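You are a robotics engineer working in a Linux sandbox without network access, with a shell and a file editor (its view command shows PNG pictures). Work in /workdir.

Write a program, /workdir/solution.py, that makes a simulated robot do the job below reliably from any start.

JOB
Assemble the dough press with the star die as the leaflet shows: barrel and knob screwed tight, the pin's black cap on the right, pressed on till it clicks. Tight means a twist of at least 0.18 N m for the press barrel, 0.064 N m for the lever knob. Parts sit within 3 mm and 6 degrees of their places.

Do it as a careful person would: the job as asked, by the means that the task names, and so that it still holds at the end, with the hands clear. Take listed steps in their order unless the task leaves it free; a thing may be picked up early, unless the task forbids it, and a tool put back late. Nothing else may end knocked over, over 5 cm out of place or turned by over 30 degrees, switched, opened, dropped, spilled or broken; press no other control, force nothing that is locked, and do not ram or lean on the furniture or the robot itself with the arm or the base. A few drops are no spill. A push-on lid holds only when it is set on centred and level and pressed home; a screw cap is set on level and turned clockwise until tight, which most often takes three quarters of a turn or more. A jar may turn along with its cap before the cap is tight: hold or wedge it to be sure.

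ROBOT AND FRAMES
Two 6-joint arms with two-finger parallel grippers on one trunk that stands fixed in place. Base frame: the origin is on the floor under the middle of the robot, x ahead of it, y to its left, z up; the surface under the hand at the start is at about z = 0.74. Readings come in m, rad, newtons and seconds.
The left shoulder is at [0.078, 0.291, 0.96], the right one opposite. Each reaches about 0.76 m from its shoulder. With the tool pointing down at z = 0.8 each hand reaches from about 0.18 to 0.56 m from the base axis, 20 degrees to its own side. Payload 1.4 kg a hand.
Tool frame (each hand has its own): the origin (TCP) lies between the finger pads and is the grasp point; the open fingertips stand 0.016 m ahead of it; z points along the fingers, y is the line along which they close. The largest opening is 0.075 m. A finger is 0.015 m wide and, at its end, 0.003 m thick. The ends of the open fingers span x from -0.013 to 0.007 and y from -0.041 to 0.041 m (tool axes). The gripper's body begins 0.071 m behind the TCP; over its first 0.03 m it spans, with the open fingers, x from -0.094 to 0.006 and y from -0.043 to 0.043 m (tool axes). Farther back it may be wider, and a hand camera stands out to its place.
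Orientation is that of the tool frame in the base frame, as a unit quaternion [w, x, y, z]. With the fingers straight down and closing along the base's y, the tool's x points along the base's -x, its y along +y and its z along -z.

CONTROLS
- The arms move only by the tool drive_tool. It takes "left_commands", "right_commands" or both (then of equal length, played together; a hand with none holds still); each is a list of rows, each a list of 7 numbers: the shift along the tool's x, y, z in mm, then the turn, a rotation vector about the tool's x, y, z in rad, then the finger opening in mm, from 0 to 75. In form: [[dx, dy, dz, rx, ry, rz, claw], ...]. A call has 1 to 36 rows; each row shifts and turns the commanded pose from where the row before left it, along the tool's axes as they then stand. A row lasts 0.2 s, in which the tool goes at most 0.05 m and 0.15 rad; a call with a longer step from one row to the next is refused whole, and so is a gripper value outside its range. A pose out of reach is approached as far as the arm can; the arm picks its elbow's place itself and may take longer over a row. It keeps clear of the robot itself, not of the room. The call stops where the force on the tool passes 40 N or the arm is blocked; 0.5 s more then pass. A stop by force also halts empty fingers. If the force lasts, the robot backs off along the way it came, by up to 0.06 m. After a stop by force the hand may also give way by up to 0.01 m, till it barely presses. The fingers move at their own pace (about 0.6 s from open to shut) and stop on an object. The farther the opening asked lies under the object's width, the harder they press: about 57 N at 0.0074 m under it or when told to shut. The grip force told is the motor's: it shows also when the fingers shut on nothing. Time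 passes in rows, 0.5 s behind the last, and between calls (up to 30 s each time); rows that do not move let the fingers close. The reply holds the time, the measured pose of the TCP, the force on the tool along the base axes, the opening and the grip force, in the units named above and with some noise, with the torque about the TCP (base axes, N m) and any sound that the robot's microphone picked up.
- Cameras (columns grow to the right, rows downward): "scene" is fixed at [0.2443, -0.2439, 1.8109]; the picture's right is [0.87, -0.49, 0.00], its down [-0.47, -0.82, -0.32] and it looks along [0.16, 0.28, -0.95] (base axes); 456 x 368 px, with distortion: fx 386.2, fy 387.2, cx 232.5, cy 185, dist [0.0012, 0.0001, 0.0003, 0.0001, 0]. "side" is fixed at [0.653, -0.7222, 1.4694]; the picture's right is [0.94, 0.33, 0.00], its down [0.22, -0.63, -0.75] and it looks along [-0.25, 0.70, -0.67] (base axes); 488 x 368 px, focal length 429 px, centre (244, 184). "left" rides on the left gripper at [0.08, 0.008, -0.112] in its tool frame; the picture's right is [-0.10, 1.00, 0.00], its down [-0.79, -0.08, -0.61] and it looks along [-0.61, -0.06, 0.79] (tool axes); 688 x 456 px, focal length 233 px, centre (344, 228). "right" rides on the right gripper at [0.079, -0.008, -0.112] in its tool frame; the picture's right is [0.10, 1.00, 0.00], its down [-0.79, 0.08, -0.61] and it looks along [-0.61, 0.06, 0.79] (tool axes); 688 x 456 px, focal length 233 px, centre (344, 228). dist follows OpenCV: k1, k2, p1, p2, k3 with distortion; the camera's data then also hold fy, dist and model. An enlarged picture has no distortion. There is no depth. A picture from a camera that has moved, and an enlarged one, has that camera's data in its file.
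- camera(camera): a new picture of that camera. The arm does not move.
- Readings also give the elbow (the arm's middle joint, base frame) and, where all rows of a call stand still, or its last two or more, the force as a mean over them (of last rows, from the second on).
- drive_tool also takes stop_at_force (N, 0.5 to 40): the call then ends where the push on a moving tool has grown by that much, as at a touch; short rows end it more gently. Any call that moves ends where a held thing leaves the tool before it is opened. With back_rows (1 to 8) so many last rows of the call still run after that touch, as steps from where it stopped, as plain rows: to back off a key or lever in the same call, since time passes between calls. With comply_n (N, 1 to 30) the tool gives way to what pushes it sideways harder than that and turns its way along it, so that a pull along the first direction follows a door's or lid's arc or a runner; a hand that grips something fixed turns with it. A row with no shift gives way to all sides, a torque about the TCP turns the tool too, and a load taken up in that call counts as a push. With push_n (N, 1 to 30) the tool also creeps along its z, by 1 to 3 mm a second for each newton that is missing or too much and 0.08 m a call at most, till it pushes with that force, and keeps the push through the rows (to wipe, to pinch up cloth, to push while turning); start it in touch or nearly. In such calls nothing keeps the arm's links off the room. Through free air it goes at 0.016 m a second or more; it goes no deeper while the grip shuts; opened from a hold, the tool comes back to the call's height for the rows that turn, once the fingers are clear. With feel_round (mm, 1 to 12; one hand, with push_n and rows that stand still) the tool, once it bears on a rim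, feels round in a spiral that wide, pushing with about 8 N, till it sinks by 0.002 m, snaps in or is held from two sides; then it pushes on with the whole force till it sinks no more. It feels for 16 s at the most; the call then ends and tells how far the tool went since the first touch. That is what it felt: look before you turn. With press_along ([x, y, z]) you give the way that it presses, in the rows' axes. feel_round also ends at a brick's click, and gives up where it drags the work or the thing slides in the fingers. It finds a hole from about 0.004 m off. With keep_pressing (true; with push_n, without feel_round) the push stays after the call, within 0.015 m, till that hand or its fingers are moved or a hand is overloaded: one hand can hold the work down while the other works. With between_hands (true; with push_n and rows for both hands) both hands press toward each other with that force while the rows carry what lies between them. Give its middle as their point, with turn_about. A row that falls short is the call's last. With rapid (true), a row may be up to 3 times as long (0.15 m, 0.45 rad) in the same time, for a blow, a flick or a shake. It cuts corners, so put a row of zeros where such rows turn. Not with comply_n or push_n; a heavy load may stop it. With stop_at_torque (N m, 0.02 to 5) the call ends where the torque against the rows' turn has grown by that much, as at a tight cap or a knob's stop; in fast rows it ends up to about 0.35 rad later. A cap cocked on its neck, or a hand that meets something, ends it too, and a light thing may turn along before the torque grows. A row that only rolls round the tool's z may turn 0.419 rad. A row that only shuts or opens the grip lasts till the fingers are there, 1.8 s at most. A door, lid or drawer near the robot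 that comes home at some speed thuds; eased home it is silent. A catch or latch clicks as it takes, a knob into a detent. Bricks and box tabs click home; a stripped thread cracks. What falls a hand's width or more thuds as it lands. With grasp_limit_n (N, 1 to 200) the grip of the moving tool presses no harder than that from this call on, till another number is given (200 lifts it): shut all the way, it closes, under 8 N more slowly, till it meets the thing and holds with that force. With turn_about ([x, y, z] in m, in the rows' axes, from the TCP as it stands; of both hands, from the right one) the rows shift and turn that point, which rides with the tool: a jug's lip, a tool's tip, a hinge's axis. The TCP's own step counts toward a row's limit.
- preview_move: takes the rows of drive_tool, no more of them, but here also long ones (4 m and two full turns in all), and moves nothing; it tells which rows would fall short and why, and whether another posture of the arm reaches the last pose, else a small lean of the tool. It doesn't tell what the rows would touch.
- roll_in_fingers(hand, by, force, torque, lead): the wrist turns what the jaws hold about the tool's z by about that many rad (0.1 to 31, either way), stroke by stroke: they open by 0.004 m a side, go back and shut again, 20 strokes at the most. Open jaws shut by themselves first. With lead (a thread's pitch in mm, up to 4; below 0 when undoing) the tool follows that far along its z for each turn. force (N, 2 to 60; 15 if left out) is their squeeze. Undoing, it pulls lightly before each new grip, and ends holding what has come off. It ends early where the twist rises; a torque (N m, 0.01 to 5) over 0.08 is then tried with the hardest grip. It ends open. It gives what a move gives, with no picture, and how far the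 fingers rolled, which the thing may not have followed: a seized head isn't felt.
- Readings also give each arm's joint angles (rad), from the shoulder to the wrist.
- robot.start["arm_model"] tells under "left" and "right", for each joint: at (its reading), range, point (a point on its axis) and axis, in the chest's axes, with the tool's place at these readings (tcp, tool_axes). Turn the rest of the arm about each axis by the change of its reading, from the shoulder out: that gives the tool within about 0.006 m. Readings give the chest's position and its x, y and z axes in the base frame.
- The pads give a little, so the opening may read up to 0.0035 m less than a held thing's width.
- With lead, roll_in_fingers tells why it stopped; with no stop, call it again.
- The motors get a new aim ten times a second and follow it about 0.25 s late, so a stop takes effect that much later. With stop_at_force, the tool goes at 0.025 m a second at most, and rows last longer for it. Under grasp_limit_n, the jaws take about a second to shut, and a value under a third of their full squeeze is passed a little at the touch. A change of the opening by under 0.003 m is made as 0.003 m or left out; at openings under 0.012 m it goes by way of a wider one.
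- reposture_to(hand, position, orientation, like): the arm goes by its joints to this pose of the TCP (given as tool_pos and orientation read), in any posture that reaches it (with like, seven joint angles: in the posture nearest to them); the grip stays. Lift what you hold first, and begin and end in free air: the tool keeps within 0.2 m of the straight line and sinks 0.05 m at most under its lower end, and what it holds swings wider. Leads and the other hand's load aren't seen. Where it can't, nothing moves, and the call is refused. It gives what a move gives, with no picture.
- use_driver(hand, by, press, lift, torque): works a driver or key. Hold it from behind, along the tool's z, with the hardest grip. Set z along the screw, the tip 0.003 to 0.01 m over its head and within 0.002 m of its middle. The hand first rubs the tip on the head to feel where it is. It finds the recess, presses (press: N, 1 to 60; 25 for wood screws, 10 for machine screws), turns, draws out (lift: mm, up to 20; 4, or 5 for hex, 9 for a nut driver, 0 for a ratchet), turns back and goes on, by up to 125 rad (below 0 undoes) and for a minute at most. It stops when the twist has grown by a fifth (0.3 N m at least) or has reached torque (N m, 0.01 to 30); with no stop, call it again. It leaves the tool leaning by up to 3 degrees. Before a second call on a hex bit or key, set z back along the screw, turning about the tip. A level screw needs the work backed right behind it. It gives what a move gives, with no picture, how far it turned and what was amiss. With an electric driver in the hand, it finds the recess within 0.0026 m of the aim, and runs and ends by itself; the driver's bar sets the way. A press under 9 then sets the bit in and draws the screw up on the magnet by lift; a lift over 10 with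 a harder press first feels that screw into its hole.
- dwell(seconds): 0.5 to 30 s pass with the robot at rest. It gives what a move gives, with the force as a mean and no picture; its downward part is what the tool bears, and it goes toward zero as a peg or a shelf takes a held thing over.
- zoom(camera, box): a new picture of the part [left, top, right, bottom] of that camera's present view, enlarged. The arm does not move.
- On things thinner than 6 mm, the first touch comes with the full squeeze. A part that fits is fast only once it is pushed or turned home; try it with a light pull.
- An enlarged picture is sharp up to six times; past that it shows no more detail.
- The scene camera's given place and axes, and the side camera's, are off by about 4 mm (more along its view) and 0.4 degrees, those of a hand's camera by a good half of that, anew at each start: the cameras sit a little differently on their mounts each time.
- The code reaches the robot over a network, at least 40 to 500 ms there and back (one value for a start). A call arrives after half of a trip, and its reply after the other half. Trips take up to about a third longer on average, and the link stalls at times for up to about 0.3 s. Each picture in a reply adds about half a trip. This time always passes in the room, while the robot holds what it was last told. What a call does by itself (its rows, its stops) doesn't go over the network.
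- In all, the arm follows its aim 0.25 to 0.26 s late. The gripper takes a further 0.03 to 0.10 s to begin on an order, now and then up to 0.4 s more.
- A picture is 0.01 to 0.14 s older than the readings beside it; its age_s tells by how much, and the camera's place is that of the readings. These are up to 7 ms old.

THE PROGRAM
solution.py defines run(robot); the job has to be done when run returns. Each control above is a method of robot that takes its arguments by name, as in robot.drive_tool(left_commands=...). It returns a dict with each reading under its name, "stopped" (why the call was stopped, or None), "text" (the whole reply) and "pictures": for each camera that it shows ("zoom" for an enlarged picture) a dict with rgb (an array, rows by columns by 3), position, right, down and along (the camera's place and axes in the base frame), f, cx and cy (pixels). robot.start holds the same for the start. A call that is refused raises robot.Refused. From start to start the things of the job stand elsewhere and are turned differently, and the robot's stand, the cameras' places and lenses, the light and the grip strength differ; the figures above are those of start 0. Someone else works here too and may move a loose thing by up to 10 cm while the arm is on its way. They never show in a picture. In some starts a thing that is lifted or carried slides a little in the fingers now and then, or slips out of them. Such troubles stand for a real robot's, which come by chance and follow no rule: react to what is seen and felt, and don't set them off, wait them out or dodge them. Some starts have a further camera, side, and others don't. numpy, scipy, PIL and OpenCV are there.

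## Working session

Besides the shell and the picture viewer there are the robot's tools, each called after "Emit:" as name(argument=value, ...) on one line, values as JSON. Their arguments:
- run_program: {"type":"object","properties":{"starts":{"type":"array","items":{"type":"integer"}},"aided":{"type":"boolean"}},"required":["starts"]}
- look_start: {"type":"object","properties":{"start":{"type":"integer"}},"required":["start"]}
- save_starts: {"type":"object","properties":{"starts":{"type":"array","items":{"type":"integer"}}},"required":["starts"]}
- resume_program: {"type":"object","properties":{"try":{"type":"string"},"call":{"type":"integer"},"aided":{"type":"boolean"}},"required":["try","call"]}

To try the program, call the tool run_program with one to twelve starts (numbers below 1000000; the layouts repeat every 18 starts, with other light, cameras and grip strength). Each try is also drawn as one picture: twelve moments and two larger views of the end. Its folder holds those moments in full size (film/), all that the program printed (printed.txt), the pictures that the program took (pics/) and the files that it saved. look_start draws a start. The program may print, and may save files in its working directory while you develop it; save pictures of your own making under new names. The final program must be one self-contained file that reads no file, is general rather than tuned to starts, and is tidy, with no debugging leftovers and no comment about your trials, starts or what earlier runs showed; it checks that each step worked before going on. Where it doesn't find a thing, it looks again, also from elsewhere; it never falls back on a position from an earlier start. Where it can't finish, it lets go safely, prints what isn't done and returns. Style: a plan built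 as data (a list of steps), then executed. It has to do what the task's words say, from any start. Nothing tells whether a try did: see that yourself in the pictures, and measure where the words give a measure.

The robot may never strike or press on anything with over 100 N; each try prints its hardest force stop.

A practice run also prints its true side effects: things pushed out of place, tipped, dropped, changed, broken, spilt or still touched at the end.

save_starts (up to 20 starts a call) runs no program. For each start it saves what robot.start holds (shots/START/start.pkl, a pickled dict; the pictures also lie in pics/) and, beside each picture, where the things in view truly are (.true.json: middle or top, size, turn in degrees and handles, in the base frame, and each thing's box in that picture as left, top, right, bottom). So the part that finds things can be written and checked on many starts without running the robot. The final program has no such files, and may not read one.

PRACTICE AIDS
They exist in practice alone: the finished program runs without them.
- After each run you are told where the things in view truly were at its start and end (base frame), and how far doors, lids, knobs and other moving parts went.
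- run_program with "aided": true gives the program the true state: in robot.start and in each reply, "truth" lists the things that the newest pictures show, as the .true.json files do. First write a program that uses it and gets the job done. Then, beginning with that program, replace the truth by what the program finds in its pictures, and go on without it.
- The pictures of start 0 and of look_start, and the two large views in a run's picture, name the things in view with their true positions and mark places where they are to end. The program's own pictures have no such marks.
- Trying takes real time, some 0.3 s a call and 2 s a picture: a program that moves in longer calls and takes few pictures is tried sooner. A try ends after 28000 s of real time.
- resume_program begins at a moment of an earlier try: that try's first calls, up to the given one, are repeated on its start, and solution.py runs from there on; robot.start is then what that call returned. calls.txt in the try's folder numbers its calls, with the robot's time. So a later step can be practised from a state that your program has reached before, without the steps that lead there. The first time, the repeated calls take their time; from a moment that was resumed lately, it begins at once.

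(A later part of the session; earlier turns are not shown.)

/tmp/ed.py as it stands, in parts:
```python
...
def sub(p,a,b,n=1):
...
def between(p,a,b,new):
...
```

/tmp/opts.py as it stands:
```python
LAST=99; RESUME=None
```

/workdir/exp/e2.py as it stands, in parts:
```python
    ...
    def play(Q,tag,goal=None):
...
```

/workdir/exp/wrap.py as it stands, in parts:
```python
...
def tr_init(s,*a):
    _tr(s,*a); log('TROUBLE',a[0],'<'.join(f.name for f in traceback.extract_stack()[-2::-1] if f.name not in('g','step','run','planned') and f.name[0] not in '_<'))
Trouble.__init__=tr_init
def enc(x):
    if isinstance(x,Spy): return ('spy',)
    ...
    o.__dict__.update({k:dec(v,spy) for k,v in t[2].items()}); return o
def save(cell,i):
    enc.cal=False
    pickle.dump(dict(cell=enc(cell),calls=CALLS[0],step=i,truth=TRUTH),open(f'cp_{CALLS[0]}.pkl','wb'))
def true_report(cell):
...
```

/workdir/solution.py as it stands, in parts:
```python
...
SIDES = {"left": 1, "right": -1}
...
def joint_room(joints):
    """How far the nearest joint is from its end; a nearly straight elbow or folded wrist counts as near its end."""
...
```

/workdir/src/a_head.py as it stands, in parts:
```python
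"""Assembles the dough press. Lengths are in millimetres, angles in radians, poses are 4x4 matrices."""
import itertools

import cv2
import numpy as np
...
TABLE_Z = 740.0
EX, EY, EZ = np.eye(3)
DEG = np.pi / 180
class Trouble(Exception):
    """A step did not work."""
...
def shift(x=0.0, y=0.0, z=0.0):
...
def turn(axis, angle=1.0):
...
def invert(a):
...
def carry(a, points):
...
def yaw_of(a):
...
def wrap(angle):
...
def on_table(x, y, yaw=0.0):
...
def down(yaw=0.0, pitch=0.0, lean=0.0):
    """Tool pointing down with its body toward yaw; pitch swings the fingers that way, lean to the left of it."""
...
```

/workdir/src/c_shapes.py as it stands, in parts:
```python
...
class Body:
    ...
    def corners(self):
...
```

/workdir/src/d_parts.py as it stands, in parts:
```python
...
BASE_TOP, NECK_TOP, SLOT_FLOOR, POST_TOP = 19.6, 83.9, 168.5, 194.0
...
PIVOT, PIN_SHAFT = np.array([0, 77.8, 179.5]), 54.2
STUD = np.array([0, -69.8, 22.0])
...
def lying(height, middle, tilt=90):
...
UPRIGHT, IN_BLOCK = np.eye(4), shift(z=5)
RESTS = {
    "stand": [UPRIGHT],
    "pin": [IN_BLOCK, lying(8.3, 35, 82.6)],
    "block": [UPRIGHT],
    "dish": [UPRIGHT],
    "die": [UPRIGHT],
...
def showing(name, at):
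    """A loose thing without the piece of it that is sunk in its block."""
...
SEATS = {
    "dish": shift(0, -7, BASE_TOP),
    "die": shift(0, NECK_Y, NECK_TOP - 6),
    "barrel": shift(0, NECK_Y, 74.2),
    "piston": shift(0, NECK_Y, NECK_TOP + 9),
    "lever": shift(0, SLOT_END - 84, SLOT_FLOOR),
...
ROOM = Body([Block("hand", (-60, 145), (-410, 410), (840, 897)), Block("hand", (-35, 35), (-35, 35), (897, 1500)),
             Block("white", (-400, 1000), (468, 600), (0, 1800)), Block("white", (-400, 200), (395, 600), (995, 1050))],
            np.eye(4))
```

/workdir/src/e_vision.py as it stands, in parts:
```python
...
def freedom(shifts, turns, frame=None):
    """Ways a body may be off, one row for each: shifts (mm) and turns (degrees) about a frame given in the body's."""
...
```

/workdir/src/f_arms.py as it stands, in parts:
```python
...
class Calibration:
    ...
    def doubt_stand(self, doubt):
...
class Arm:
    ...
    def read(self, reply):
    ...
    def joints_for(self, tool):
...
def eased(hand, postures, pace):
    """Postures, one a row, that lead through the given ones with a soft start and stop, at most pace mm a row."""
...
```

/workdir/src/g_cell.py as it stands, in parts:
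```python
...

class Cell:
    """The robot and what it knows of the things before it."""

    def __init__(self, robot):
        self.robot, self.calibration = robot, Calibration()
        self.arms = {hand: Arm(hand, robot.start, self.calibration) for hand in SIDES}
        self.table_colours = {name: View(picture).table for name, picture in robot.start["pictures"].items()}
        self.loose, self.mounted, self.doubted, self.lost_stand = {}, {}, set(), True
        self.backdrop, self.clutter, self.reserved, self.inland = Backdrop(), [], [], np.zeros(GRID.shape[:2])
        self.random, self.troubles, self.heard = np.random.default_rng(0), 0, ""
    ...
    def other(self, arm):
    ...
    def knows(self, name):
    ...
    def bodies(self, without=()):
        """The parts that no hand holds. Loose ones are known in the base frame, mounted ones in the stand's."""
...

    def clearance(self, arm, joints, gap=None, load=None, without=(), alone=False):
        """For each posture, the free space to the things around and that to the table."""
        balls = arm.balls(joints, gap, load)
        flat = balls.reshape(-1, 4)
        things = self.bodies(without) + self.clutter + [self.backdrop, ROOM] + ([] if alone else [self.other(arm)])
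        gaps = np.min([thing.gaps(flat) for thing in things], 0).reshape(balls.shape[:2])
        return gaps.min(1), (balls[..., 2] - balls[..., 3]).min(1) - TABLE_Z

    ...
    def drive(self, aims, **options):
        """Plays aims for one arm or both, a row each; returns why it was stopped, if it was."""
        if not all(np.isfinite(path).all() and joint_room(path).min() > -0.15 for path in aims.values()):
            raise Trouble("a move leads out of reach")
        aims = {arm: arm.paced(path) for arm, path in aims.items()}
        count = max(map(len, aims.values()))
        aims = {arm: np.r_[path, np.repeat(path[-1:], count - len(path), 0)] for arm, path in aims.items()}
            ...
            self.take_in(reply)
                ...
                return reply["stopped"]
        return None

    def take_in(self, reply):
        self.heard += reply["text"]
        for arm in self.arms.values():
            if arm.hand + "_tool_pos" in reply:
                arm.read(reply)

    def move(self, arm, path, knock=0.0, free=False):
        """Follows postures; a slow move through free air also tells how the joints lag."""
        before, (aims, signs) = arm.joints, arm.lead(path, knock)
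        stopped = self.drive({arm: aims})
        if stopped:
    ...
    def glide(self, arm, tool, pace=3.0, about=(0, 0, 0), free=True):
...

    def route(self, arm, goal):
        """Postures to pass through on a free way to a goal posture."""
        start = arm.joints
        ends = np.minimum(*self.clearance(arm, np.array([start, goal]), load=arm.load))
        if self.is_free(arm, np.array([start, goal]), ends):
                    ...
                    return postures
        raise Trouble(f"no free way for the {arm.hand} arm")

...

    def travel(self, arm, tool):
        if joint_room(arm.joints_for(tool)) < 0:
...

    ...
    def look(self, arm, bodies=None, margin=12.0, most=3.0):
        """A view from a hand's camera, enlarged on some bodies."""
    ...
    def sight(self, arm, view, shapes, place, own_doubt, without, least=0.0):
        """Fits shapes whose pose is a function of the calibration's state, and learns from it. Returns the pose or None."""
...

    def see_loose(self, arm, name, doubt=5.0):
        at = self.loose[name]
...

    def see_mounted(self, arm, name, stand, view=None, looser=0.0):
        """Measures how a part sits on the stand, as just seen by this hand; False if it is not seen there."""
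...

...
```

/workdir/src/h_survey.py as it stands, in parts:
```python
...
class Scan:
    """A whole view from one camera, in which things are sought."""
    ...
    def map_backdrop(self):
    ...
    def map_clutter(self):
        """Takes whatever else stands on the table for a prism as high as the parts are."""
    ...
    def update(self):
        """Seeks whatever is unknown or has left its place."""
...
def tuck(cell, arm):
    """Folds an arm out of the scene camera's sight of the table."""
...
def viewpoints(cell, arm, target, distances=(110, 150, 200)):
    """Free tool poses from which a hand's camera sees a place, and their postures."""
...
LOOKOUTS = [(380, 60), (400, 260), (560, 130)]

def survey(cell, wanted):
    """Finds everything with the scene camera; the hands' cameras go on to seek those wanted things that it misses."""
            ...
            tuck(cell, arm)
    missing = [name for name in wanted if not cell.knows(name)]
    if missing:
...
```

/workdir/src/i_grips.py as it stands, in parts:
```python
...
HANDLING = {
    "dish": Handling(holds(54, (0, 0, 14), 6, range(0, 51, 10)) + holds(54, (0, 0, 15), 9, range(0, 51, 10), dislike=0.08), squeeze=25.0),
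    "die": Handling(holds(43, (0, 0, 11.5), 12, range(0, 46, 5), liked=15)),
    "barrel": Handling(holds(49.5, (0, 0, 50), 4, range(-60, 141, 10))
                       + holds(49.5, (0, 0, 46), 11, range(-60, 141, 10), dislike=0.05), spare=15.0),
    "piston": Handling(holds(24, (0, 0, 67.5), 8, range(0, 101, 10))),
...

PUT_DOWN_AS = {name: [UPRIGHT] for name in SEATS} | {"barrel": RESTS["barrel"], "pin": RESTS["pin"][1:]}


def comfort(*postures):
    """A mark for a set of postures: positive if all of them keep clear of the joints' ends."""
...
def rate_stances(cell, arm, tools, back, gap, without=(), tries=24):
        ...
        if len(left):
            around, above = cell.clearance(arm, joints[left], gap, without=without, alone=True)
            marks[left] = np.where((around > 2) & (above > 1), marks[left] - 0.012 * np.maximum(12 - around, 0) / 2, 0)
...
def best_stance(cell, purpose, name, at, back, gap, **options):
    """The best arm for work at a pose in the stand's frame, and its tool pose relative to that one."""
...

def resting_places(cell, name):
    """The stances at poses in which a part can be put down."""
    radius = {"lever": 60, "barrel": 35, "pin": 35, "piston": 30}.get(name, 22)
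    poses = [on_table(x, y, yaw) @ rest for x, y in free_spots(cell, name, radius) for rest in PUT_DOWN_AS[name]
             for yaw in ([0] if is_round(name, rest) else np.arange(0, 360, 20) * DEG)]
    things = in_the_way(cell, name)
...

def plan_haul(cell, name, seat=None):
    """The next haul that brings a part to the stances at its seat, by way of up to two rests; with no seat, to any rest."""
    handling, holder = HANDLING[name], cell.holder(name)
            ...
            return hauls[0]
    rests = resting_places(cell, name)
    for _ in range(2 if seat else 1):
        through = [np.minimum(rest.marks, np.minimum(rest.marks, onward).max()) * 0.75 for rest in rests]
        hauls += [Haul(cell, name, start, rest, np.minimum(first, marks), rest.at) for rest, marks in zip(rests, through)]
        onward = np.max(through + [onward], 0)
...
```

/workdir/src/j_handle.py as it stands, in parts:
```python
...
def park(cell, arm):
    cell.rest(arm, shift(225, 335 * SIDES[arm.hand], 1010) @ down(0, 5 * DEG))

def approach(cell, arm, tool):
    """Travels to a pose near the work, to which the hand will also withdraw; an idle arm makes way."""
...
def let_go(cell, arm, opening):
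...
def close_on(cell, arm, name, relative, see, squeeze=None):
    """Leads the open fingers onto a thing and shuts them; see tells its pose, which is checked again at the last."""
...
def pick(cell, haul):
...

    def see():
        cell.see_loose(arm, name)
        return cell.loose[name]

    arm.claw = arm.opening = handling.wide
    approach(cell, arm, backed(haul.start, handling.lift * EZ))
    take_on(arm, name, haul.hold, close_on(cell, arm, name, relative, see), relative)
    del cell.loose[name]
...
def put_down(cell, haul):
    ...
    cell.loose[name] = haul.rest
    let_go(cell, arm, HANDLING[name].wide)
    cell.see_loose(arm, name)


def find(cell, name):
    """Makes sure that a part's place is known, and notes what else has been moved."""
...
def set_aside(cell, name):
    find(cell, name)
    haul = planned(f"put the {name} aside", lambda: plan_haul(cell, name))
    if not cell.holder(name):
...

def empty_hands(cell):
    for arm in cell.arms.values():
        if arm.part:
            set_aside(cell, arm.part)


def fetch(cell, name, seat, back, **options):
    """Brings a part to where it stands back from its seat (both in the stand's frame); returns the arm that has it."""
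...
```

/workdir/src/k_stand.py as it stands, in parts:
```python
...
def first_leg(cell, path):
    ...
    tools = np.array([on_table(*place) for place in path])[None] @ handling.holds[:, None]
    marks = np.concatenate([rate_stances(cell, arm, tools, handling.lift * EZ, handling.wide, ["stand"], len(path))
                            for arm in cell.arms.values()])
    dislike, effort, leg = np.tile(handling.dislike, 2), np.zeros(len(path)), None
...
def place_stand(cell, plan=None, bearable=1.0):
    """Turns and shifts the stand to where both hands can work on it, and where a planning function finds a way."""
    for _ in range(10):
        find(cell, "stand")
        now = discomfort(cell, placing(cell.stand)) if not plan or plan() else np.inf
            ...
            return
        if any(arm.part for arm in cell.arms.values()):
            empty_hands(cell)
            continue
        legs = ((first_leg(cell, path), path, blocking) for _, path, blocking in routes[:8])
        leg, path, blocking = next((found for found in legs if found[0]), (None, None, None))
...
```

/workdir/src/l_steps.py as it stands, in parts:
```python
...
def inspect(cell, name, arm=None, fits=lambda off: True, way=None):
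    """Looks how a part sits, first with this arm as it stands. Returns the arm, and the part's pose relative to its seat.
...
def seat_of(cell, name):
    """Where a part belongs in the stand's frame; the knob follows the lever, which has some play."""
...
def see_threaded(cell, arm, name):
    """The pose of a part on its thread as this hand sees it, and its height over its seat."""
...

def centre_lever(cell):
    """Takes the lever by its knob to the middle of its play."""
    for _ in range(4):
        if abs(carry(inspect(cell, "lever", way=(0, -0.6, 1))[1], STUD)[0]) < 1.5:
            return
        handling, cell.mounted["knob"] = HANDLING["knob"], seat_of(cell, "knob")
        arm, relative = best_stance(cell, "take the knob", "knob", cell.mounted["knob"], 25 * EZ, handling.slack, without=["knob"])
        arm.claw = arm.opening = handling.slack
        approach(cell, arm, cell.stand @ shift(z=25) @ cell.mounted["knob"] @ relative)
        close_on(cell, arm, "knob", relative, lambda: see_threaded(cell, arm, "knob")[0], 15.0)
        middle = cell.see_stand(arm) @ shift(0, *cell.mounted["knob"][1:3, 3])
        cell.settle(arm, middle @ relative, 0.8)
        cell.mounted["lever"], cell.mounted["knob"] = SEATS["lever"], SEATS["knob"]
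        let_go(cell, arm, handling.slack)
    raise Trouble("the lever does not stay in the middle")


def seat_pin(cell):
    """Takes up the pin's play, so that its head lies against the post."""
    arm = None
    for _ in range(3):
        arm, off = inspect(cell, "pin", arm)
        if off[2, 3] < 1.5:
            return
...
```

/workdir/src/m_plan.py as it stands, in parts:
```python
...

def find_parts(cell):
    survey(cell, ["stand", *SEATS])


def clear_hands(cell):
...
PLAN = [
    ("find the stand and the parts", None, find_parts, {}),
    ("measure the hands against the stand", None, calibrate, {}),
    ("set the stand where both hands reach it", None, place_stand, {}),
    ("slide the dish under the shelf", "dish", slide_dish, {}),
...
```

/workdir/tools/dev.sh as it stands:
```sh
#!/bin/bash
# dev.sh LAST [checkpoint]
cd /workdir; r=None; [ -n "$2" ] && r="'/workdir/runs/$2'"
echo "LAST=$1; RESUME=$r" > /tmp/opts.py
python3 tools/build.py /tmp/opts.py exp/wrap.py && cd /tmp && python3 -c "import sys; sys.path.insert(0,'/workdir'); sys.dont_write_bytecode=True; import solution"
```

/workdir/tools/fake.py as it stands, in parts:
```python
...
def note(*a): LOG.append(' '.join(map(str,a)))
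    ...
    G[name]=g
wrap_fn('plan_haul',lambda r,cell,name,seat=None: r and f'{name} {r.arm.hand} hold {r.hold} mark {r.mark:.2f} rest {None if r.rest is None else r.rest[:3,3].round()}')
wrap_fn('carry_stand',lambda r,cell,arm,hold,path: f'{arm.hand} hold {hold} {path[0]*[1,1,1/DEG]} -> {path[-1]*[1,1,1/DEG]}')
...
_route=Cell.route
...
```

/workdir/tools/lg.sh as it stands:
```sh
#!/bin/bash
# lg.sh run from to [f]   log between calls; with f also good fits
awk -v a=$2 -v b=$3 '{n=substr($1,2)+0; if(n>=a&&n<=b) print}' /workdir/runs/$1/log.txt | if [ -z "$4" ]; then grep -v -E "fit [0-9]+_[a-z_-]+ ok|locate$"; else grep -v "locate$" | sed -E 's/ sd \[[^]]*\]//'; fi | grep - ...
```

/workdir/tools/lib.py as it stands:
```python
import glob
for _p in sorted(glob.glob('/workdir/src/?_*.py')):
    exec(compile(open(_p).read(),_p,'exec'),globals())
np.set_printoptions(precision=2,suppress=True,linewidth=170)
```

```bash
cd /workdir; grep -n "STEP 1[3-6]" runs/031_start3/log.txt; n=$(grep "STEP 13" runs/031_start3/log.txt | head -1 | sed -E 's/\[([0-9]+) .*/\1/'); tools/lg.sh 031_start3 $n $((n+45)) f | head -70; awk -v a=$n '$1>=a && $1<=a+45' runs/031_start3/moves.txt | cut -c1-170
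```

```text
396:[629 967s] STEP 13 centre the lever cpu 38
452:[710 1059s] STEP 13 centre the lever cpu 43
472:[732 1084s] STEP 14 push the pin's head home cpu 45
479:[735 1088s] STEP 15 see that the dish is still at its stop cpu 45
486:[739 1096s] STEP 16 take the hands clear cpu 46
[629 967s] true stand [481. 34. -100.] believed [486.01 31.33 -100.19] cap [30. 77.4 179.] knob [-5. -63.8 207.]
[629 967s] STEP 13 centre the lever cpu 38
[630 970s] look_from [-4.4 -28.9 187.2] (0, -0.60, 1) -> left 
[631 970s] fit 0221_stand ok sup 0.96 cov 0.92 n 446 f 425 moved [-0.3 0.7 0.3 0.2 -0.4 0.] sight
[632 970s] fit 0222_lever ok sup 0.92 cov 0.90 n 279 f 699 moved [0.4 -0.7 1.1 -0.7 -0.2 -0.4] see_mounted
[632 970s] inspect lever -> (left, [-3. -0.5 0.6 -0.5 0.4 -2.3]) 
[634 973s] fit 0223_stand ok sup 0.89 cov 0.92 n 420 f 406 moved [-0.4 -0.8 -0. -0. -0. -0.2] sight
[634 973s] fit 0224_lever ok sup 0.96 cov 0.84 n 139 f 406 moved [0.5 0.2 -0.9 0.7 -0.5 0.] see_mounted
[635 973s] fit 0225_knob ok sup 0.97 cov 0.95 n 198 f 697 moved [0.7 0.4 -1.8 0.5 -0.1 -0.] see_mounted
[635 973s] see_threaded left knob -> ([424. 48.2 928.2 -0.1 -0. -100.3], -1.82) 
[639 978s] fit 0226_stand ok sup 0.90 cov 0.93 n 409 f 370 moved [0.3 -0.3 0.4 -0. -0.1 0.] sight
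[639 978s] fit 0227_lever ok sup 0.99 cov 0.92 n 92 f 370 moved [-0. 0.4 -0.4 0.2 -0.2 0.1] see_mounted
[640 978s] fit 0228_knob ok sup 0.93 cov 0.91 n 211 f 699 moved [0.5 0.4 0.6 0.4 0.5 0.] see_mounted
[640 978s] see_threaded left knob -> ([424.2 47.8 928.5 -0.1 -0. -100.2], -1.26) 
[642 980s] fit 0229_stand ok sup 0.89 cov 0.92 n 424 f 369 moved [-0.3 -0.4 0.2 -0.1 -0.1 -0.1] sight
[650 992s] look_from [-0. -29.1 187.7] (0, -0.60, 1) -> left 
[651 992s] fit 0230_stand ok sup 0.98 cov 0.93 n 421 f 425 moved [-0.1 0. 0.2 0.2 -0.3 0.2] sight
[652 992s] fit 0231_lever ok sup 0.91 cov 0.87 n 298 f 697 moved [-2.5 -0.9 1.6 -0.9 -0.3 -2.] see_mounted
[652 992s] inspect lever -> (left, [-2.5 -0.9 1.6 -0.9 -0.3 -2.]) 
[654 996s] fit 0232_stand ok sup 0.89 cov 0.92 n 423 f 401 moved [-0.2 -0.2 0.1 -0. -0.1 -0.1] sight
[654 996s] fit 0233_lever ok sup 0.97 cov 0.81 n 126 f 401 moved [0.3 0.1 -1.1 0.8 -0.4 0.1] see_mounted
[655 996s] fit 0234_knob ok sup 0.97 cov 0.95 n 202 f 699 moved [1.2 1. -3. 0.4 0.1 0.] see_mounted
[655 996s] see_threaded left knob -> ([424. 47.5 928.3 -0.1 -0.1 -100.3], -3.02) 
[658 999s] fit 0235_stand ok sup 0.90 cov 0.93 n 413 f 370 moved [-0.3 0.4 0.6 -0. -0.1 0.] sight
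[658 999s] fit 0236_lever ok sup 0.98 cov 0.90 n 82 f 370 moved [0. 0.5 -0.6 0.4 -0.1 0.1] see_mounted
[659 999s] fit 0237_knob ok sup 0.93 cov 0.91 n 214 f 699 moved [0.9 0.8 1. 0.3 0.5 0.] see_mounted
[659 999s] see_threaded left knob -> ([424.6 47.4 928.7 -0.1 -0. -100.2], -2.00) 
[661 1002s] fit 0238_stand ok sup 0.89 cov 0.93 n 426 f 370 moved [0.2 -0. 0.6 -0. -0.1 0.] sight
[669 1014s] look_from [-0. -29.1 187.7] (0, -0.60, 1) -> left 
[670 1014s] fit 0239_stand ok sup 0.97 cov 0.93 n 432 f 425 moved [-0.1 0.6 0.3 0.2 -0.3 0.2] sight
[671 1014s] fit 0240_lever ok sup 0.87 cov 0.88 n 289 f 699 moved [-1.5 -0.9 0.6 -0.5 0.1 -1.4] see_mounted
[671 1014s] inspect lever -> (left, [-1.5 -0.9 0.6 -0.5 0.1 -1.4]) 
[673 1017s] fit 0241_stand ok sup 0.92 cov 0.93 n 427 f 402 moved [0. -0.4 0.1 -0. -0.1 -0.2] sight
[673 1017s] fit 0242_lever ok sup 0.97 cov 0.83 n 136 f 402 moved [0.5 0.2 -0.8 0.6 -0.4 0.1] see_mounted
[674 1017s] fit 0243_knob ok sup 0.96 cov 0.95 n 200 f 699 moved [0.8 0.6 -2.3 0.5 0. -0.] see_mounted
[674 1017s] see_threaded left knob -> ([423. 45.7 928. -0.1 -0. -100.4], -2.27) 
629 {} left n4 claw 46 pos [413.6  46.2 982.7] F [-0.9  2.5  0.1] T [-0.03 -0.04 -0.03] gap 46.2 grip 0.1
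630 {} left n7 claw 46 pos [ 409.7   67.4 1031.1] F [ 2.3 -0.6  0.7] T [0.03 0.03 0.02] gap 46.2 grip 0.1
633 {} left n11 claw 46 pos [416.1  51.6 984.8] F [-0.3  1.3  0.4] T [0.02 0.02 0.  ] gap 46.2 grip 0.0
636 {} left n3 claw 46 pos [415.7  51.7 968.5] F [ 2.4 -1.1  0.7] T [ 0.01  0.02 -0.01] gap 46.2 grip 0.0
637 {} left n7 claw 46 pos [415.7  51.3 956.9] F [ 0.3 -0.2  0.4] T [-0.02  0.02 -0.02] gap 46.2 grip 0.1
638 {} left n4 claw 46 pos [415.8  53.5 954.4] F [ 0.3 -0.3  0.3] T [ 0.03 -0.03 -0.04] gap 46.2 grip 0.0
641 {'grasp_limit_n': 15.0} left n1 claw 0 pos [415.3  53.5 954.1] F [-1.1  1.3 -0.7] T [-0.01  0.01  0.01] gap 33.2 grip 11.2
643 {} left n4 claw 0 pos [414.5  51.2 954.2] F [-2.   1.4 -0.5] T [-0.05 -0.02  0.08] gap 33.2 grip 10.6
644 {} left n4 claw 0 pos [414.4  50.2 954.2] F [-1.7  2.   0.1] T [ 0.01 -0.05  0.14] gap 33.2 grip 10.9
645 {} left n3 claw 0 pos [414.2  50.4 954.4] F [ 2.4 -0.6  1.4] T [0.02 0.   0.06] gap 33.2 grip 11.4
646 {} left n3 claw 0 pos [414.3  50.  954.2] F [-2.7  2.   1.4] T [ 0.02 -0.03  0.18] gap 33.2 grip 11.4
647 {} left n3 claw 0 pos [414.5  50.5 954.4] F [ 0.2  1.  -0.6] T [-0.01 -0.01  0.1 ] gap 33.2 grip 10.7
648 {} left n1 claw 46 pos [414.5  50.5 954.3] F [ 0.2  0.7 -0.5] T [-0.03 -0.03 -0.01] gap 46.2 grip 0.1
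649 {} left n4 claw 46 pos [414.8  52.7 980.6] F [-1.4  0.3 -0.9] T [ 0.02 -0.04  0.04] gap 46.2 grip 0.0
650 {} left n11 claw 46 pos [ 408.1   63.3 1027.9] F [ 2.8 -0.7  1.3] T [-0.01 -0.04  0.01] gap 46.2 grip 0.1
653 {} left n11 claw 46 pos [413.2  52.7 983.3] F [-1.3  1.1 -0.9] T [-0.02  0.02 -0.01] gap 46.2 grip 0.0
656 {} left n3 claw 46 pos [415.   50.3 967.4] F [ 0.8 -2.3  0.1] T [-0.01  0.02  0.  ] gap 46.2 grip 0.0
657 {} left n7 claw 46 pos [415.1  51.1 954.3] F [ 1.3 -1.2  1. ] T [-0.01  0.02  0.01] gap 46.2 grip 0.0
660 {'grasp_limit_n': 15.0} left n1 claw 0 pos [415.5  51.4 953.5] F [ 0.9 -1.3  1.7] T [ 0.   -0.02  0.  ] gap 33.3 grip 10.4
662 {} left n4 claw 0 pos [414.3  49.2 953.3] F [-1.   0.9  0.5] T [-0.03  0.    0.  ] gap 33.3 grip 10.7
663 {} left n3 claw 0 pos [414.3  48.9 953.9] F [ 0.7  0.1 -0.1] T [-0.01  0.    0.08] gap 33.3 grip 10.7
664 {} left n3 claw 0 pos [414.2  48.9 953.5] F [0.7 0.5 0.8] T [ 0.02 -0.02  0.08] gap 33.3 grip 10.9
665 {} left n3 claw 0 pos [414.   48.9 953.1] F [1.  0.9 0.7] T [ 0.01 -0.05  0.07] gap 33.3 grip 10.1
666 {} left n3 claw 0 pos [414.1  49.2 953.1] F [-0.1  0.5  0.8] T [-0.02 -0.03  0.05] gap 33.3 grip 11.3
667 {} left n1 claw 46 pos [414.1  49.1 953.1] F [-0.4  0.4  1.2] T [ 0.01 -0.01 -0.01] gap 46.3 grip 0.1
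668 {} left n4 claw 46 pos [412.9  50.9 982.1] F [-1.5  0.9 -1. ] T [ 0.05 -0.01  0.02] gap 46.3 grip 0.1
669 {} left n11 claw 46 pos [ 409.4   63.3 1030.4] F [ 1.5 -1.7  0.7] T [ 0.06 -0.01  0.03] gap 46.3 grip 0.2
672 {} left n11 claw 46 pos [413.   50.7 983.6] F [ 1.4 -0.1  0. ] T [-0.03  0.05  0.03] gap 46.3 grip 0.0
```

```bash
cd /workdir; cat tools/ed.py; cat > /tmp/e1.py <<'E'
import sys; sys.path.insert(0,'/workdir/tools')
from ed import *
# 1 survey order
between('h_survey.py','def survey(cell, wanted):','    missing = [name','''def overview(cell):
    """Takes in the scene camera's view, with the empty hands out of its way."""
    empty = [arm for arm in cell.arms.values() if not arm.part]
    for arm in empty:
        tuck(cell, arm)
    scan = Scan(cell)
    if not cell.inland.any():
        scan.map_backdrop()
    scan.update()
    if len(empty) == 2 and cell.knows("stand"):
        scan.map_backdrop()
        scan.map_clutter()


def survey(cell, wanted):
    """Finds everything with the scene camera; the hands' cameras go on to seek those wanted things that it misses."""
    overview(cell)
    for (x, y), arm in itertools.product(LOOKOUTS, cell.arms.values()):
        if arm.part or all(map(cell.knows, wanted)):
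            continue
        tools, joints = viewpoints(cell, arm, (x, y * SIDES[arm.hand], TABLE_Z + 90), (170, 220))
        high = tools[:, 2, 3] > TABLE_Z + POST_TOP + 40
        if high.any():
            cell.travel(arm, tools[high][np.argmax(joint_room(joints[high]) + cell.random.normal(0, 0.1, high.sum()))])
            Scan(cell, arm).update()
            overview(cell)
''')
sub('m_plan.py','''def find_parts(cell):
    survey(cell, ["stand", *SEATS])
''','''def find_parts(cell):
    if not all(map(cell.knows, SEATS)):
        survey(cell, ["stand", *SEATS])
''')
sub('m_plan.py','''    ("find the stand and the parts", None, find_parts, {}),
    ("measure the hands against the stand", None, calibrate, {}),
''','''    ("find the stand", None, survey, dict(wanted=["stand"])),
    ("measure the hands against the stand", None, calibrate, {}),
    ("find the parts", None, find_parts, {}),
''')
between('g_cell.py','    def see_loose(','    def see_mounted(','''    def see_loose(self, arm, name):
        """Measures where a loose thing rests, as this hand sees it."""
        at = self.loose[name]
        body = showing(name, at)
        middle = on_table(*body.corners().mean(0)[:2])
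        for doubt in (5.0, 13.0):
            modes = freedom((doubt, doubt, 0), (0, 0, doubt), invert(at) @ middle)
            seen = self.sight(arm, self.look(arm, [body], 2.5 * doubt + 6), body.shapes, lambda state: at, modes.T @ modes, [name])
            if seen is not None:
                moved = seen @ invert(at) @ middle
                self.loose[name] = on_table(*moved[:2, 3], yaw_of(moved)) @ invert(middle) @ at
                return self.loose[name]
        del self.loose[name]
        raise Trouble(f"the {name} is not where it was")

''')
sub('j_handle.py','''
    def see():
        cell.see_loose(arm, name)
        return cell.loose[name]

''','')
sub('j_handle.py','close_on(cell, arm, name, relative, see), relative)','close_on(cell, arm, name, relative, lambda: cell.see_loose(arm, name)), relative)')
# 2 engaged arm counts; way by the parking place
sub('g_cell.py','''without=(), alone=False):
        """For each posture, the free space to the things around and that to the table."""''','''without=(), later=False):
        """For each posture, the free space to the things around and that to the table; later, an idle arm has made way."""''')
sub('g_cell.py','''        things = self.bodies(without) + self.clutter + [self.backdrop, ROOM] + ([] if alone else [self.other(arm)])
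''','''        other = self.other(arm)
        things = self.bodies(without) + self.clutter + [self.backdrop, ROOM] + [other] * (other.engaged or not later)
''')
sub('h_survey.py','alone=True','later=True'); sub('i_grips.py','alone=True','later=True')
sub('g_cell.py','''    def route(self, arm, goal):
        """Postures to pass through on a free way to a goal posture."""
        start = arm.joints
''','''    def route(self, arm, start, goal):
        """Postures to pass through on a free way between two postures, or None."""
''')
between('g_cell.py','''        raise Trouble(f"no free way for''','    def travel(','''        return None

    def go(self, arm, goal):
        """Moves by the joints along a free way, which may lead through the arm's parking place."""
        arm.exit = None
        for stops in ([arm.joints, goal], [arm.joints, joints_for(arm.hand, PARKED[arm.hand]), goal]):
            routes = [self.route(arm, a, b) for a, b in zip(stops, stops[1:])]
            if all(route is not None for route in routes):
                return self.move(arm, np.concatenate([eased(arm.hand, route, 38.0) for route in routes]))
        raise Trouble(f"no free way for the {arm.hand} arm")

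''')
sub('g_cell.py','''class Cell:
''','''PARKED = {hand: shift(225, 335 * side, 1010) @ down(0, 5 * DEG) for hand, side in SIDES.items()}


class Cell:
''')
sub('j_handle.py','shift(225, 335 * SIDES[arm.hand], 1010) @ down(0, 5 * DEG)','PARKED[arm.hand]')
# 3 putting aside
sub('i_grips.py','''def resting_places(cell, name):
    """The stances at poses in which a part can be put down."""''','''def resting_places(cell, name, rests):
    """The stances at poses in which a part can be put down."""''')
sub('i_grips.py','for rest in PUT_DOWN_AS[name]\n','for rest in rests\n')
sub('i_grips.py','''def plan_haul(cell, name, seat=None):
''','''def plan_haul(cell, name, seat=None, rests=None):
''')
sub('i_grips.py','rests = resting_places(cell, name)','rests = resting_places(cell, name, rests or PUT_DOWN_AS[name])')
sub('i_grips.py','''

PUT_DOWN_AS = {name: [UPRIGHT] for name in SEATS} | {"barrel": RESTS["barrel"], "pin": RESTS["pin"][1:]}
''','''
# Held by its end, the pin cannot be laid flat; it is let go with its tip on the table.
PUT_DOWN_AS = {name: [UPRIGHT] for name in SEATS} | {"barrel": RESTS["barrel"], "pin": RESTS["pin"][1:]}
PROPPED = {"pin": [lying(21.5, 35, 60)]}
''')
sub('j_handle.py','''    let_go(cell, arm, HANDLING[name].wide)
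    cell.see_loose(arm, name)
''','''    let_go(cell, arm, HANDLING[name].wide)
    with suppress(Trouble):  # One that has rolled off is sought again when it is needed.
        cell.see_loose(arm, name)
''')
sub('j_handle.py','''lambda: plan_haul(cell, name))''','''lambda: plan_haul(cell, name) or plan_haul(cell, name, rests=PROPPED.get(name)))''')
sub('j_handle.py','''def empty_hands(cell):
    for arm in cell.arms.values():
        if arm.part:
            set_aside(cell, arm.part)
''','''def empty_hands(cell):
    """Puts down what the hands hold, as far as there is a way to."""
    for arm in cell.arms.values():
        if arm.part:
            with suppress(NoWay):
                set_aside(cell, arm.part)
''')
sub('a_head.py','import itertools\n','import itertools\nfrom contextlib import suppress\n')
sub('k_stand.py','''        if any(arm.part for arm in cell.arms.values()):
            empty_hands(cell)
            continue
''','''        if attempt == 0 and any(arm.part for arm in cell.arms.values()):
            empty_hands(cell)
            continue
''')
sub('k_stand.py','''    for _ in range(10):
        find(cell, "stand")''','''    for attempt in range(10):
        find(cell, "stand")''')
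sub('k_stand.py','''handling.wide, ["stand"], len(path))
''','''handling.wide, ["stand"], len(path)) * (not arm.part)
''')
# 4 centring
between('l_steps.py','def centre_lever(cell):','def seat_pin(','''def centre_lever(cell):
    """Swings the lever by its knob to the middle of its play."""
    for _ in range(4):
        if abs(carry(inspect(cell, "lever", way=(0, -0.6, 1))[1], STUD)[0]) < 1.7:
            return
        handling, cell.mounted["knob"] = HANDLING["knob"], seat_of(cell, "knob")
        arm, relative = best_stance(cell, "take the knob", "knob", cell.mounted["knob"], 25 * EZ, handling.slack, without=["knob"])
        arm.claw = arm.opening = handling.slack
        approach(cell, arm, cell.stand @ shift(z=25) @ cell.mounted["knob"] @ relative)
        close_on(cell, arm, "knob", relative, lambda: see_threaded(cell, arm, "knob")[0], 15.0)
        for _ in range(5):
            x, y, _ = cell.mounted["knob"][:3, 3] - PIVOT
            if abs(x) < 0.7:
                break
            hinge = cell.stand @ shift(*PIVOT)
            cell.glide(arm, hinge @ turn(EZ, (x + np.sign(x)) / y) @ invert(hinge) @ arm.tool, 2, free=False)
            cell.calibration.doubt_stand(1.5)
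            see_threaded(cell, arm, "knob")
        let_go(cell, arm, handling.slack)
    raise Trouble("the lever does not stay in the middle")


''')
E
python3 /tmp/e1.py; grep -n "route(" src/*.py tools/fake.py
```

```text
import sys
def sub(p,a,b,n=1):
    p='/workdir/src/'+p; s=open(p).read()
    assert s.count(a)>=1,(p,a)
    assert n==0 or s.count(a)==n,(p,a,s.count(a))
    open(p,'w').write(s.replace(a,b))
def between(p,a,b,new):
    p='/workdir/src/'+p; s=open(p).read(); i=s.index(a); j=s.index(b,i) if b else len(s)
    open(p,'w').write(s[:i]+new+s[j:])
src/g_cell.py:124:    def route(self, arm, start, goal):
src/g_cell.py:146:            routes = [self.route(arm, a, b) for a, b in zip(stops, stops[1:])]
tools/fake.py:54:def route(s,arm,goal):
tools/fake.py:55:    t=time.time(); r=_route(s,arm,goal)
```

```bash
cd /workdir; python3 - <<'E'
import re
p='tools/fake.py'; s=open(p).read()
s=s.replace("def route(s,arm,goal):\n    t=time.time(); r=_route(s,arm,goal)\n    if time.time()-t>1.5: note('   route',arm.hand,len(r),","def route(s,arm,start,goal):\n    t=time.time(); r=_route(s,arm,start,goal)\n    if time.time()-t>1.5: note('   route',arm.hand,r is not None and len(r),")
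s=s.replace("lambda r,cell,name,seat=None: r and","lambda r,cell,name,seat=None,rests=None: r and")
open(p,'w').write(s)
p='exp/wrap.py'; s=open(p).read()
s=s.replace("""f.name[0] not in '_<'))
""","""f.name[0] not in '_<'))
    if CELL: save(CELL[0],-1,'tp')
""")
s=s.replace("def save(cell,i):","def save(cell,i,tag='cp'):").replace("open(f'cp_{CALLS[0]}.pkl','wb')","open(f'{tag}_{CALLS[0]}.pkl','wb')")
open(p,'w').write(s)
E
cat tools/bp.py tools/lib.py | head -30; tools/py fake.py -q 8 3 6 2>&1 | tail -20; tools/dev.sh 99
```

```text
# helpers for offline work
from lib import *
import json,pickle
from PIL import Image
def loadpic(p):
    j=json.load(open(p.replace('.png','.json'))); j['rgb']=np.array(Image.open(p).convert('RGB')); return j
def truthT(t):
    T=turn(EZ,t['yaw']*DEG); T[:3,3]=np.array(t['centre'])*1000; T[2,3]=740; return T
def truth_of(s):
    st=pickle.load(open(f'/workdir/shots/{s}/start.pkl','rb'))
    T={}
    for f in glob.glob(f'/workdir/shots/{s}/pics/*.true.json'):
        for t in json.load(open(f))['things']: T[t['name']]=t
    return T
def campose(p): return pose(Rotation.from_matrix(np.array([p['right'],p['down'],p['along']]).T).as_matrix(),np.array(p['position'])*1000)
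def draw(view,bodies,others=(),scale=2,crop=None,marks=True):
    im=cv2.resize(view.rgb,None,fx=scale,fy=scale,interpolation=cv2.INTER_CUBIC).clip(0,255).astype(np.uint8)
    for b in bodies:
        o=Outline(view,b,[x for x in list(bodies)+list(others) if x is not b],4,3.0)
        if not len(o.points): continue
        g,m=o.nearest(np.zeros(len(o.points)),1.5)
        for p,mm,w in zip(o.pixels,m,o.worth):
            c=((0,255,0) if w==1 else (0,255,255)) if mm>0.25 else (255,0,255)
            cv2.circle(im,tuple(np.rint(((p+.5)*scale-.5)*16).astype(int)),14,c,-1,cv2.LINE_AA,4)
    if crop is not None:
        P=np.concatenate([view.pixels(b.corners()) for b in bodies]); lo=np.maximum(P.min(0)-crop,0)*scale; hi=np.minimum(P.max(0)+crop,view.size)*scale
        im=im[int(lo[1]):int(hi[1]),int(lo[0]):int(hi[0])]
    return im
def sheet(ims,cols,out='/workdir/view/a.png',cell=None):
    ims=[i for i in ims if i.size]
LAYOUT 8 cpu 12s move 534s stand [480.  20. -97.] carries 1 rests 1

LAYOUT 3 cpu 16s move 599s stand [480.  40. -97.] carries 2 rests 1

LAYOUT 6 cpu 13s move 578s stand [ 480.   30. -101.] carries 2 rests 1
```

Emit:
run_program(starts=[8,9,10,11], aided=true)

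```text
start 8: the program ran to its end; ended at 785 s after 496 calls; force stops 0; side effects: none; picture: runs/032_start8/film.png
truly, at the start (base frame, m): press stand middle [0.415, 0.034, 0.837], turned -86.0 degrees; catch dish middle [0.565, 0.154, 0.751], turned -156.0 degrees; star die middle [0.231, -0.042, 0.747], turned -17.0 degrees; press piston middle [0.439, -0.247, 0.777], turned 77.0 degrees; press lever middle [0.329, 0.262, 0.756], turned 123.0 degrees; pivot pin middle [0.367, 0.137, 0.78], turned 86.0 degrees; press barrel middle [0.507, -0.102, 0.766], turned 127.0 degrees; pin cap middle [0.363, -0.151, 0.749], turned -131.0 degrees; lever knob middle [0.337, -0.084, 0.757], turned -167.0 degrees; pin block middle [0.367, 0.137, 0.762], turned -94.0 degrees; noodle die middle [0.278, -0.2, 0.747], turned 90.0 degrees; salt dough tub middle [0.308, -0.43, 0.771], turned -78.0 degrees; door lever middle [0.039, 0.472, 1.021], turned to -0.0 degrees (shut 0.0, open 40.0); play colour box middle [0.433, -0.425, 0.765], turned -97.0 degrees; dough press leaflet middle [0.716, -0.175, 0.873], turned -90.0 degrees
truly, at the end (base frame, m): press stand middle [0.477, 0.03, 0.837], turned -86.0 degrees; catch dish middle [0.469, 0.029, 0.771], turned -138.0 degrees; star die middle [0.47, 0.029, 0.825], turned 61.0 degrees; press piston middle [0.47, 0.029, 0.87], turned 93.0 degrees; press lever middle [0.482, 0.03, 0.924], turned 94.0 degrees; pivot pin middle [0.415, -0.267, 0.748], turned 64.0 degrees; press barrel middle [0.469, 0.03, 0.85], turned -123.0 degrees; pin cap middle [0.363, -0.151, 0.749], turned -131.0 degrees; lever knob middle [0.337, -0.084, 0.757], turned -167.0 degrees; door lever middle [0.039, 0.472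, 1.021], turned to -0.0 degrees (shut 0.0, open 40.0); salt dough tub middle [0.308, -0.43, 0.771], turned -78.0 degrees; noodle die middle [0.278, -0.2, 0.747], turned 90.0 degrees; play colour box middle [0.433, -0.425, 0.765], turned -97.0 degrees; pin block middle [0.367, 0.137, 0.762], turned -94.0 degrees; brown carton left bottom flap middle [0.273, -0.615, 0.748], turned to 0.0 degrees (shut 90.0, open 0.0); brown carton left wall middle [0.353, -0.615, 0.748], turned to 2.0 degrees (shut 90.0, open 0.0)
truly, parts that move: door lever turns from 0 (shut) to 40 (open) degrees: -0 at the start, -0 to -0 on the way, -0 at the end; brown carton left bottom flap turns from 90 (shut) to 0 (open) degrees: 0 at the start, 0 to 0 on the way, 0 at the end; brown carton left wall turns from 90 (shut) to 0 (open) degrees: 2 at the start, 2 to 2 on the way, 2 at the end; brown carton left top flap turns from 90 (shut) to 0 (open) degrees: 0 at the start, 0 to 0 on the way, 0 at the end; brown carton front bottom flap turns from 90 (shut) to 0 (open) degrees: 0 at the start, 0 to 0 on the way, 0 at the end
[28 30s] trouble with 'measure the hands against the stand': the stand is not where it was
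[414 634s] trouble with 'push the pin in from the left': the pin does not go through
[426 654s] trouble with 'push the pin in from the left': no way to hold the post
[445 698s] trouble with 'push the pin in from the left': no way to carry the stand
[457 720s] trouble with 'push the pin in from the left': the pin is not where it was
[470 741s] trouble with 'push the pin in from the left': the pin is not where it was
[483 762s] trouble with 'push the pin in from the left': the pin is not where it was
[492 774s] trouble with 'push the pin in from the left': no way to take the pin
[496 785s] not done: push the pin in from the left; press the cap on from the right till it clicks; set the knob on the stud; screw the knob tight; centre the lever; push the pin's head home; see that the dish is still at its stop; take the hands clear
end 496 785s cpu 37

start 9: the program ran to its end; ended at 983 s after 644 calls; force stops 0; side effects: none; picture: runs/032_start9/film.png
truly, at the start (base frame, m): press stand middle [0.517, 0.052, 0.837], turned -82.0 degrees; catch dish middle [0.347, 0.351, 0.751], turned 46.0 degrees; star die middle [0.396, -0.153, 0.747], turned 57.0 degrees; press piston middle [0.284, 0.005, 0.777], turned 74.0 degrees; press lever middle [0.451, 0.186, 0.756], turned -78.0 degrees; pivot pin middle [0.321, 0.077, 0.78], turned 75.0 degrees; press barrel middle [0.559, -0.122, 0.766], turned 112.0 degrees; pin cap middle [0.421, -0.255, 0.749], turned 124.0 degrees; lever knob middle [0.475, -0.099, 0.757], turned 34.0 degrees; pin block middle [0.321, 0.077, 0.762], turned -105.0 degrees; noodle die middle [0.328, -0.15, 0.747], turned 90.0 degrees; salt dough tub middle [0.358, -0.38, 0.771], turned -78.0 degrees; play colour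 box middle [0.483, -0.375, 0.765], turned -97.0 degrees
truly, at the end (base frame, m): press stand middle [0.472, 0.124, 0.837], turned -112.0 degrees; catch dish middle [0.465, 0.126, 0.771], turned 17.0 degrees; star die middle [0.465, 0.126, 0.825], turned 64.0 degrees; press piston middle [0.466, 0.127, 0.87], turned 108.0 degrees; press lever middle [0.478, 0.121, 0.924], turned -112.0 degrees; pivot pin middle [0.545, 0.096, 0.919], turned 158.0 degrees; press barrel middle [0.465, 0.127, 0.85], turned -119.0 degrees; pin cap middle [0.533, 0.067, 0.919], turned 158.0 degrees; lever knob middle [0.413, 0.147, 0.947], turned 117.0 degrees; door lever middle [0.088, 0.522, 1.021], turned to -0.0 degrees (shut 0.0, open 40.0); salt dough tub middle [0.358, -0.38, 0.771], turned -78.0 degrees; noodle die middle [0.328, -0.15, 0.747], turned 90.0 degrees; play colour box middle [0.483, -0.375, 0.765], turned -97.0 degrees; brown carton left bottom flap middle [0.323, -0.565, 0.748], turned to 0.0 degrees (shut 90.0, open 0.0); pin block middle [0.325, 0.075, 0.762], turned -105.0 degrees; brown carton front bottom flap middle [0.319, -0.595, 0.742], turned to 0.0 degrees (shut 90.0, open 0.0)
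truly, parts that move: door lever turns from 0 (shut) to 40 (open) degrees: -0 at the start, -0 to -0 on the way, -0 at the end; brown carton left bottom flap turns from 90 (shut) to 0 (open) degrees: 0 at the start, 0 to 0 on the way, 0 at the end; brown carton front bottom flap turns from 90 (shut) to 0 (open) degrees: 0 at the start, 0 to 0 on the way, 0 at the end; brown carton left wall turns from 90 (shut) to 0 (open) degrees: 2 at the start, 2 to 2 on the way, 2 at the end; brown carton left top flap turns from 90 (shut) to 0 (open) degrees: 0 at the start, 0 to 0 on the way, 0 at the end
[357 505s] trouble with 'press the cap on from the right till it clicks': the cap is not where it was
end 644 982s cpu 48

start 10: the program ran to its end; ended at 809 s after 494 calls; force stops 0; side effects: none; picture: runs/032_start10/film.png
truly, at the start (base frame, m): press stand middle [0.548, 0.019, 0.837], turned -94.0 degrees; catch dish middle [0.372, 0.138, 0.751], turned -45.0 degrees; star die middle [0.449, -0.094, 0.747], turned 28.0 degrees; press piston middle [0.534, -0.192, 0.777], turned 168.0 degrees; press lever middle [0.44, 0.239, 0.756], turned 88.0 degrees; pivot pin middle [0.499, 0.138, 0.78], turned 70.0 degrees; press barrel middle [0.605, -0.143, 0.766], turned 90.0 degrees; pin cap middle [0.44, -0.268, 0.749], turned 177.0 degrees; lever knob middle [0.346, -0.033, 0.757], turned 173.0 degrees; salt dough tub middle [0.408, -0.43, 0.771], turned -78.0 degrees; pin block middle [0.499, 0.138, 0.762], turned -110.0 degrees; brown carton left bottom flap middle [0.373, -0.615, 0.748], turned to 0.0 degrees (shut 90.0, open 0.0); brown carton front bottom flap middle [0.369, -0.645, 0.742], turned to 0.0 degrees (shut 90.0,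 open 0.0); brown carton left wall middle [0.453, -0.615, 0.748], turned to 2.0 degrees (shut 90.0, open 0.0); play colour box middle [0.533, -0.425, 0.765], turned -97.0 degrees; brown carton middle [0.453, -0.645, 0.742], turned -90.0 degrees
truly, at the end (base frame, m): press stand middle [0.494, 0.02, 0.837], turned -105.0 degrees; catch dish middle [0.488, 0.021, 0.771], turned -28.0 degrees; star die middle [0.487, 0.021, 0.825], turned 30.0 degrees; press piston middle [0.487, 0.022, 0.87], turned -165.0 degrees; press lever middle [0.5, 0.018, 0.924], turned -105.0 degrees; pivot pin middle [0.57, 0.004, 0.919], turned 168.0 degrees; press barrel middle [0.487, 0.021, 0.85], turned -108.0 degrees; pin cap middle [0.55, -0.108, 0.751], turned -39.0 degrees; lever knob middle [0.346, -0.033, 0.757], turned 173.0 degrees; door lever middle [0.138, 0.472, 1.021], turned to -0.0 degrees (shut 0.0, open 40.0); salt dough tub middle [0.408, -0.43, 0.771], turned -78.0 degrees; noodle die middle [0.378, -0.2, 0.747], turned 90.0 degrees; door middle [-0.15, 0.472, 0.999], turned to 0.0 degrees (shut 0.0, open 100.0); play colour box middle [0.533, -0.425, 0.765], turned -97.0 degrees; brown carton left bottom flap middle [0.373, -0.615, 0.748], turned to 0.0 degrees (shut 90.0, open 0.0); pin block middle [0.498, 0.138, 0.762], turned -109.0 degrees
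truly, parts that move: brown carton left bottom flap turns from 90 (shut) to 0 (open) degrees: 0 at the start, 0 to 0 on the way, 0 at the end; brown carton front bottom flap turns from 90 (shut) to 0 (open) degrees: 0 at the start, 0 to 0 on the way, 0 at the end; brown carton left wall turns from 90 (shut) to 0 (open) degrees: 2 at the start, 2 to 2 on the way, 2 at the end; door lever turns from 0 (shut) to 40 (open) degrees: -0 at the start, -0 to -0 on the way, -0 at the end; door turns from 0 (shut) to 100 (open) degrees: 0 at the start, 0 to 0 on the way, 0 at the end; brown carton left top flap turns from 90 (shut) to 0 (open) degrees: 0 at the start, 0 to 0 on the way, 0 at the end
[266 449s] trouble with 'lay the lever in the slot': the left arm was stopped: stopped in row 8 (left hand): the held thing left the tool; the commanded pose is now the measured one
[386 633s] trouble with 'press the cap on from the right till it clicks': the cap is not where it was
[406 667s] trouble with 'press the cap on from the right till it clicks': the right arm was stopped: stopped in row 9 (right hand): the held thing left the tool; the commanded pose is now the measured one
[424 692s] trouble with 'press the cap on from the right till it clicks': the cap is not where it was
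[442 722s] trouble with 'press the cap on from the right till it clicks': the cap is not where it was
[457 747s] trouble with 'press the cap on from the right till it clicks': the cap is not where it was
[472 771s] trouble with 'press the cap on from the right till it clicks': the cap is not where it was
[490 800s] trouble with 'press the cap on from the right till it clicks': the cap is not where it was
[494 809s] not done: press the cap on from the right till it clicks; set the knob on the stud; screw the knob tight; centre the lever; push the pin's head home; see that the dish is still at its stop; take the hands clear
end 494 809s cpu 41

start 11: the program ran to its end; ended at 1166 s after 652 calls; force stops 0; side effects: none; picture: runs/032_start11/film.png
truly, at the start (base frame, m): press stand middle [0.511, 0.023, 0.837], turned -84.0 degrees; catch dish middle [0.385, 0.173, 0.751], turned -62.0 degrees; star die middle [0.34, -0.063, 0.747], turned -60.0 degrees; press piston middle [0.564, -0.326, 0.777], turned 24.0 degrees; press lever middle [0.451, 0.299, 0.756], turned -49.0 degrees; pivot pin middle [0.484, 0.159, 0.78], turned 94.0 degrees; press barrel middle [0.591, -0.108, 0.766], turned 88.0 degrees; pin cap middle [0.418, -0.129, 0.749], turned 172.0 degrees; lever knob middle [0.506, -0.11, 0.757], turned -57.0 degrees; salt dough tub middle [0.408, -0.43, 0.771], turned -78.0 degrees; pin block middle [0.484, 0.159, 0.762], turned -86.0 degrees; brown carton left bottom flap middle [0.373, -0.615, 0.748], turned to 0.0 degrees (shut 90.0, open 0.0); brown carton front bottom flap middle [0.369, -0.645, 0.742], turned to 0.0 degrees (shut 90.0, open 0.0); brown carton left wall middle [0.453, -0.615, 0.748], turned to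 2.0 degrees (shut 90.0, open 0.0); play colour box middle [0.533, -0.425, 0.765], turned -97.0 degrees; brown carton middle [0.453, -0.645, 0.742], turned -90.0 degrees
truly, at the end (base frame, m): press stand middle [0.44, 0.031, 0.837], turned -102.0 degrees; catch dish middle [0.43, 0.034, 0.771], turned -51.0 degrees; star die middle [0.432, 0.033, 0.825], turned -40.0 degrees; press piston middle [0.433, 0.033, 0.87], turned 68.0 degrees; press lever middle [0.445, 0.03, 0.924], turned -102.0 degrees; pivot pin middle [0.516, 0.016, 0.919], turned 168.0 degrees; press barrel middle [0.432, 0.033, 0.85], turned -86.0 degrees; pin cap middle [0.509, -0.015, 0.919], turned 168.0 degrees; lever knob middle [0.377, 0.045, 0.947], turned -10.0 degrees; door lever middle [0.139, 0.472, 1.021], turned to -0.0 degrees (shut 0.0, open 40.0); salt dough tub middle [0.408, -0.43, 0.771], turned -78.0 degrees; noodle die middle [0.378, -0.2, 0.747], turned 90.0 degrees; door middle [-0.15, 0.472, 0.999], turned to 0.0 degrees (shut 0.0, open 100.0); play colour box middle [0.533, -0.425, 0.765], turned -97.0 degrees; pin block middle [0.484, 0.158, 0.762], turned -86.0 degrees; brown carton left bottom flap middle [0.373, -0.615, 0.748], turned to 0.0 degrees (shut 90.0, open 0.0)
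truly, parts that move: brown carton left bottom flap turns from 90 (shut) to 0 (open) degrees: 0 at the start, 0 to 0 on the way, 0 at the end; brown carton front bottom flap turns from 90 (shut) to 0 (open) degrees: 0 at the start, 0 to 0 on the way, 0 at the end; brown carton left wall turns from 90 (shut) to 0 (open) degrees: 2 at the start, 2 to 2 on the way, 2 at the end; door lever turns from 0 (shut) to 40 (open) degrees: -0 at the start, -0 to -0 on the way, -0 at the end; door turns from 0 (shut) to 100 (open) degrees: 0 at the start, 0 to 0 on the way, 0 at the end
end 652 1166s cpu 42
```

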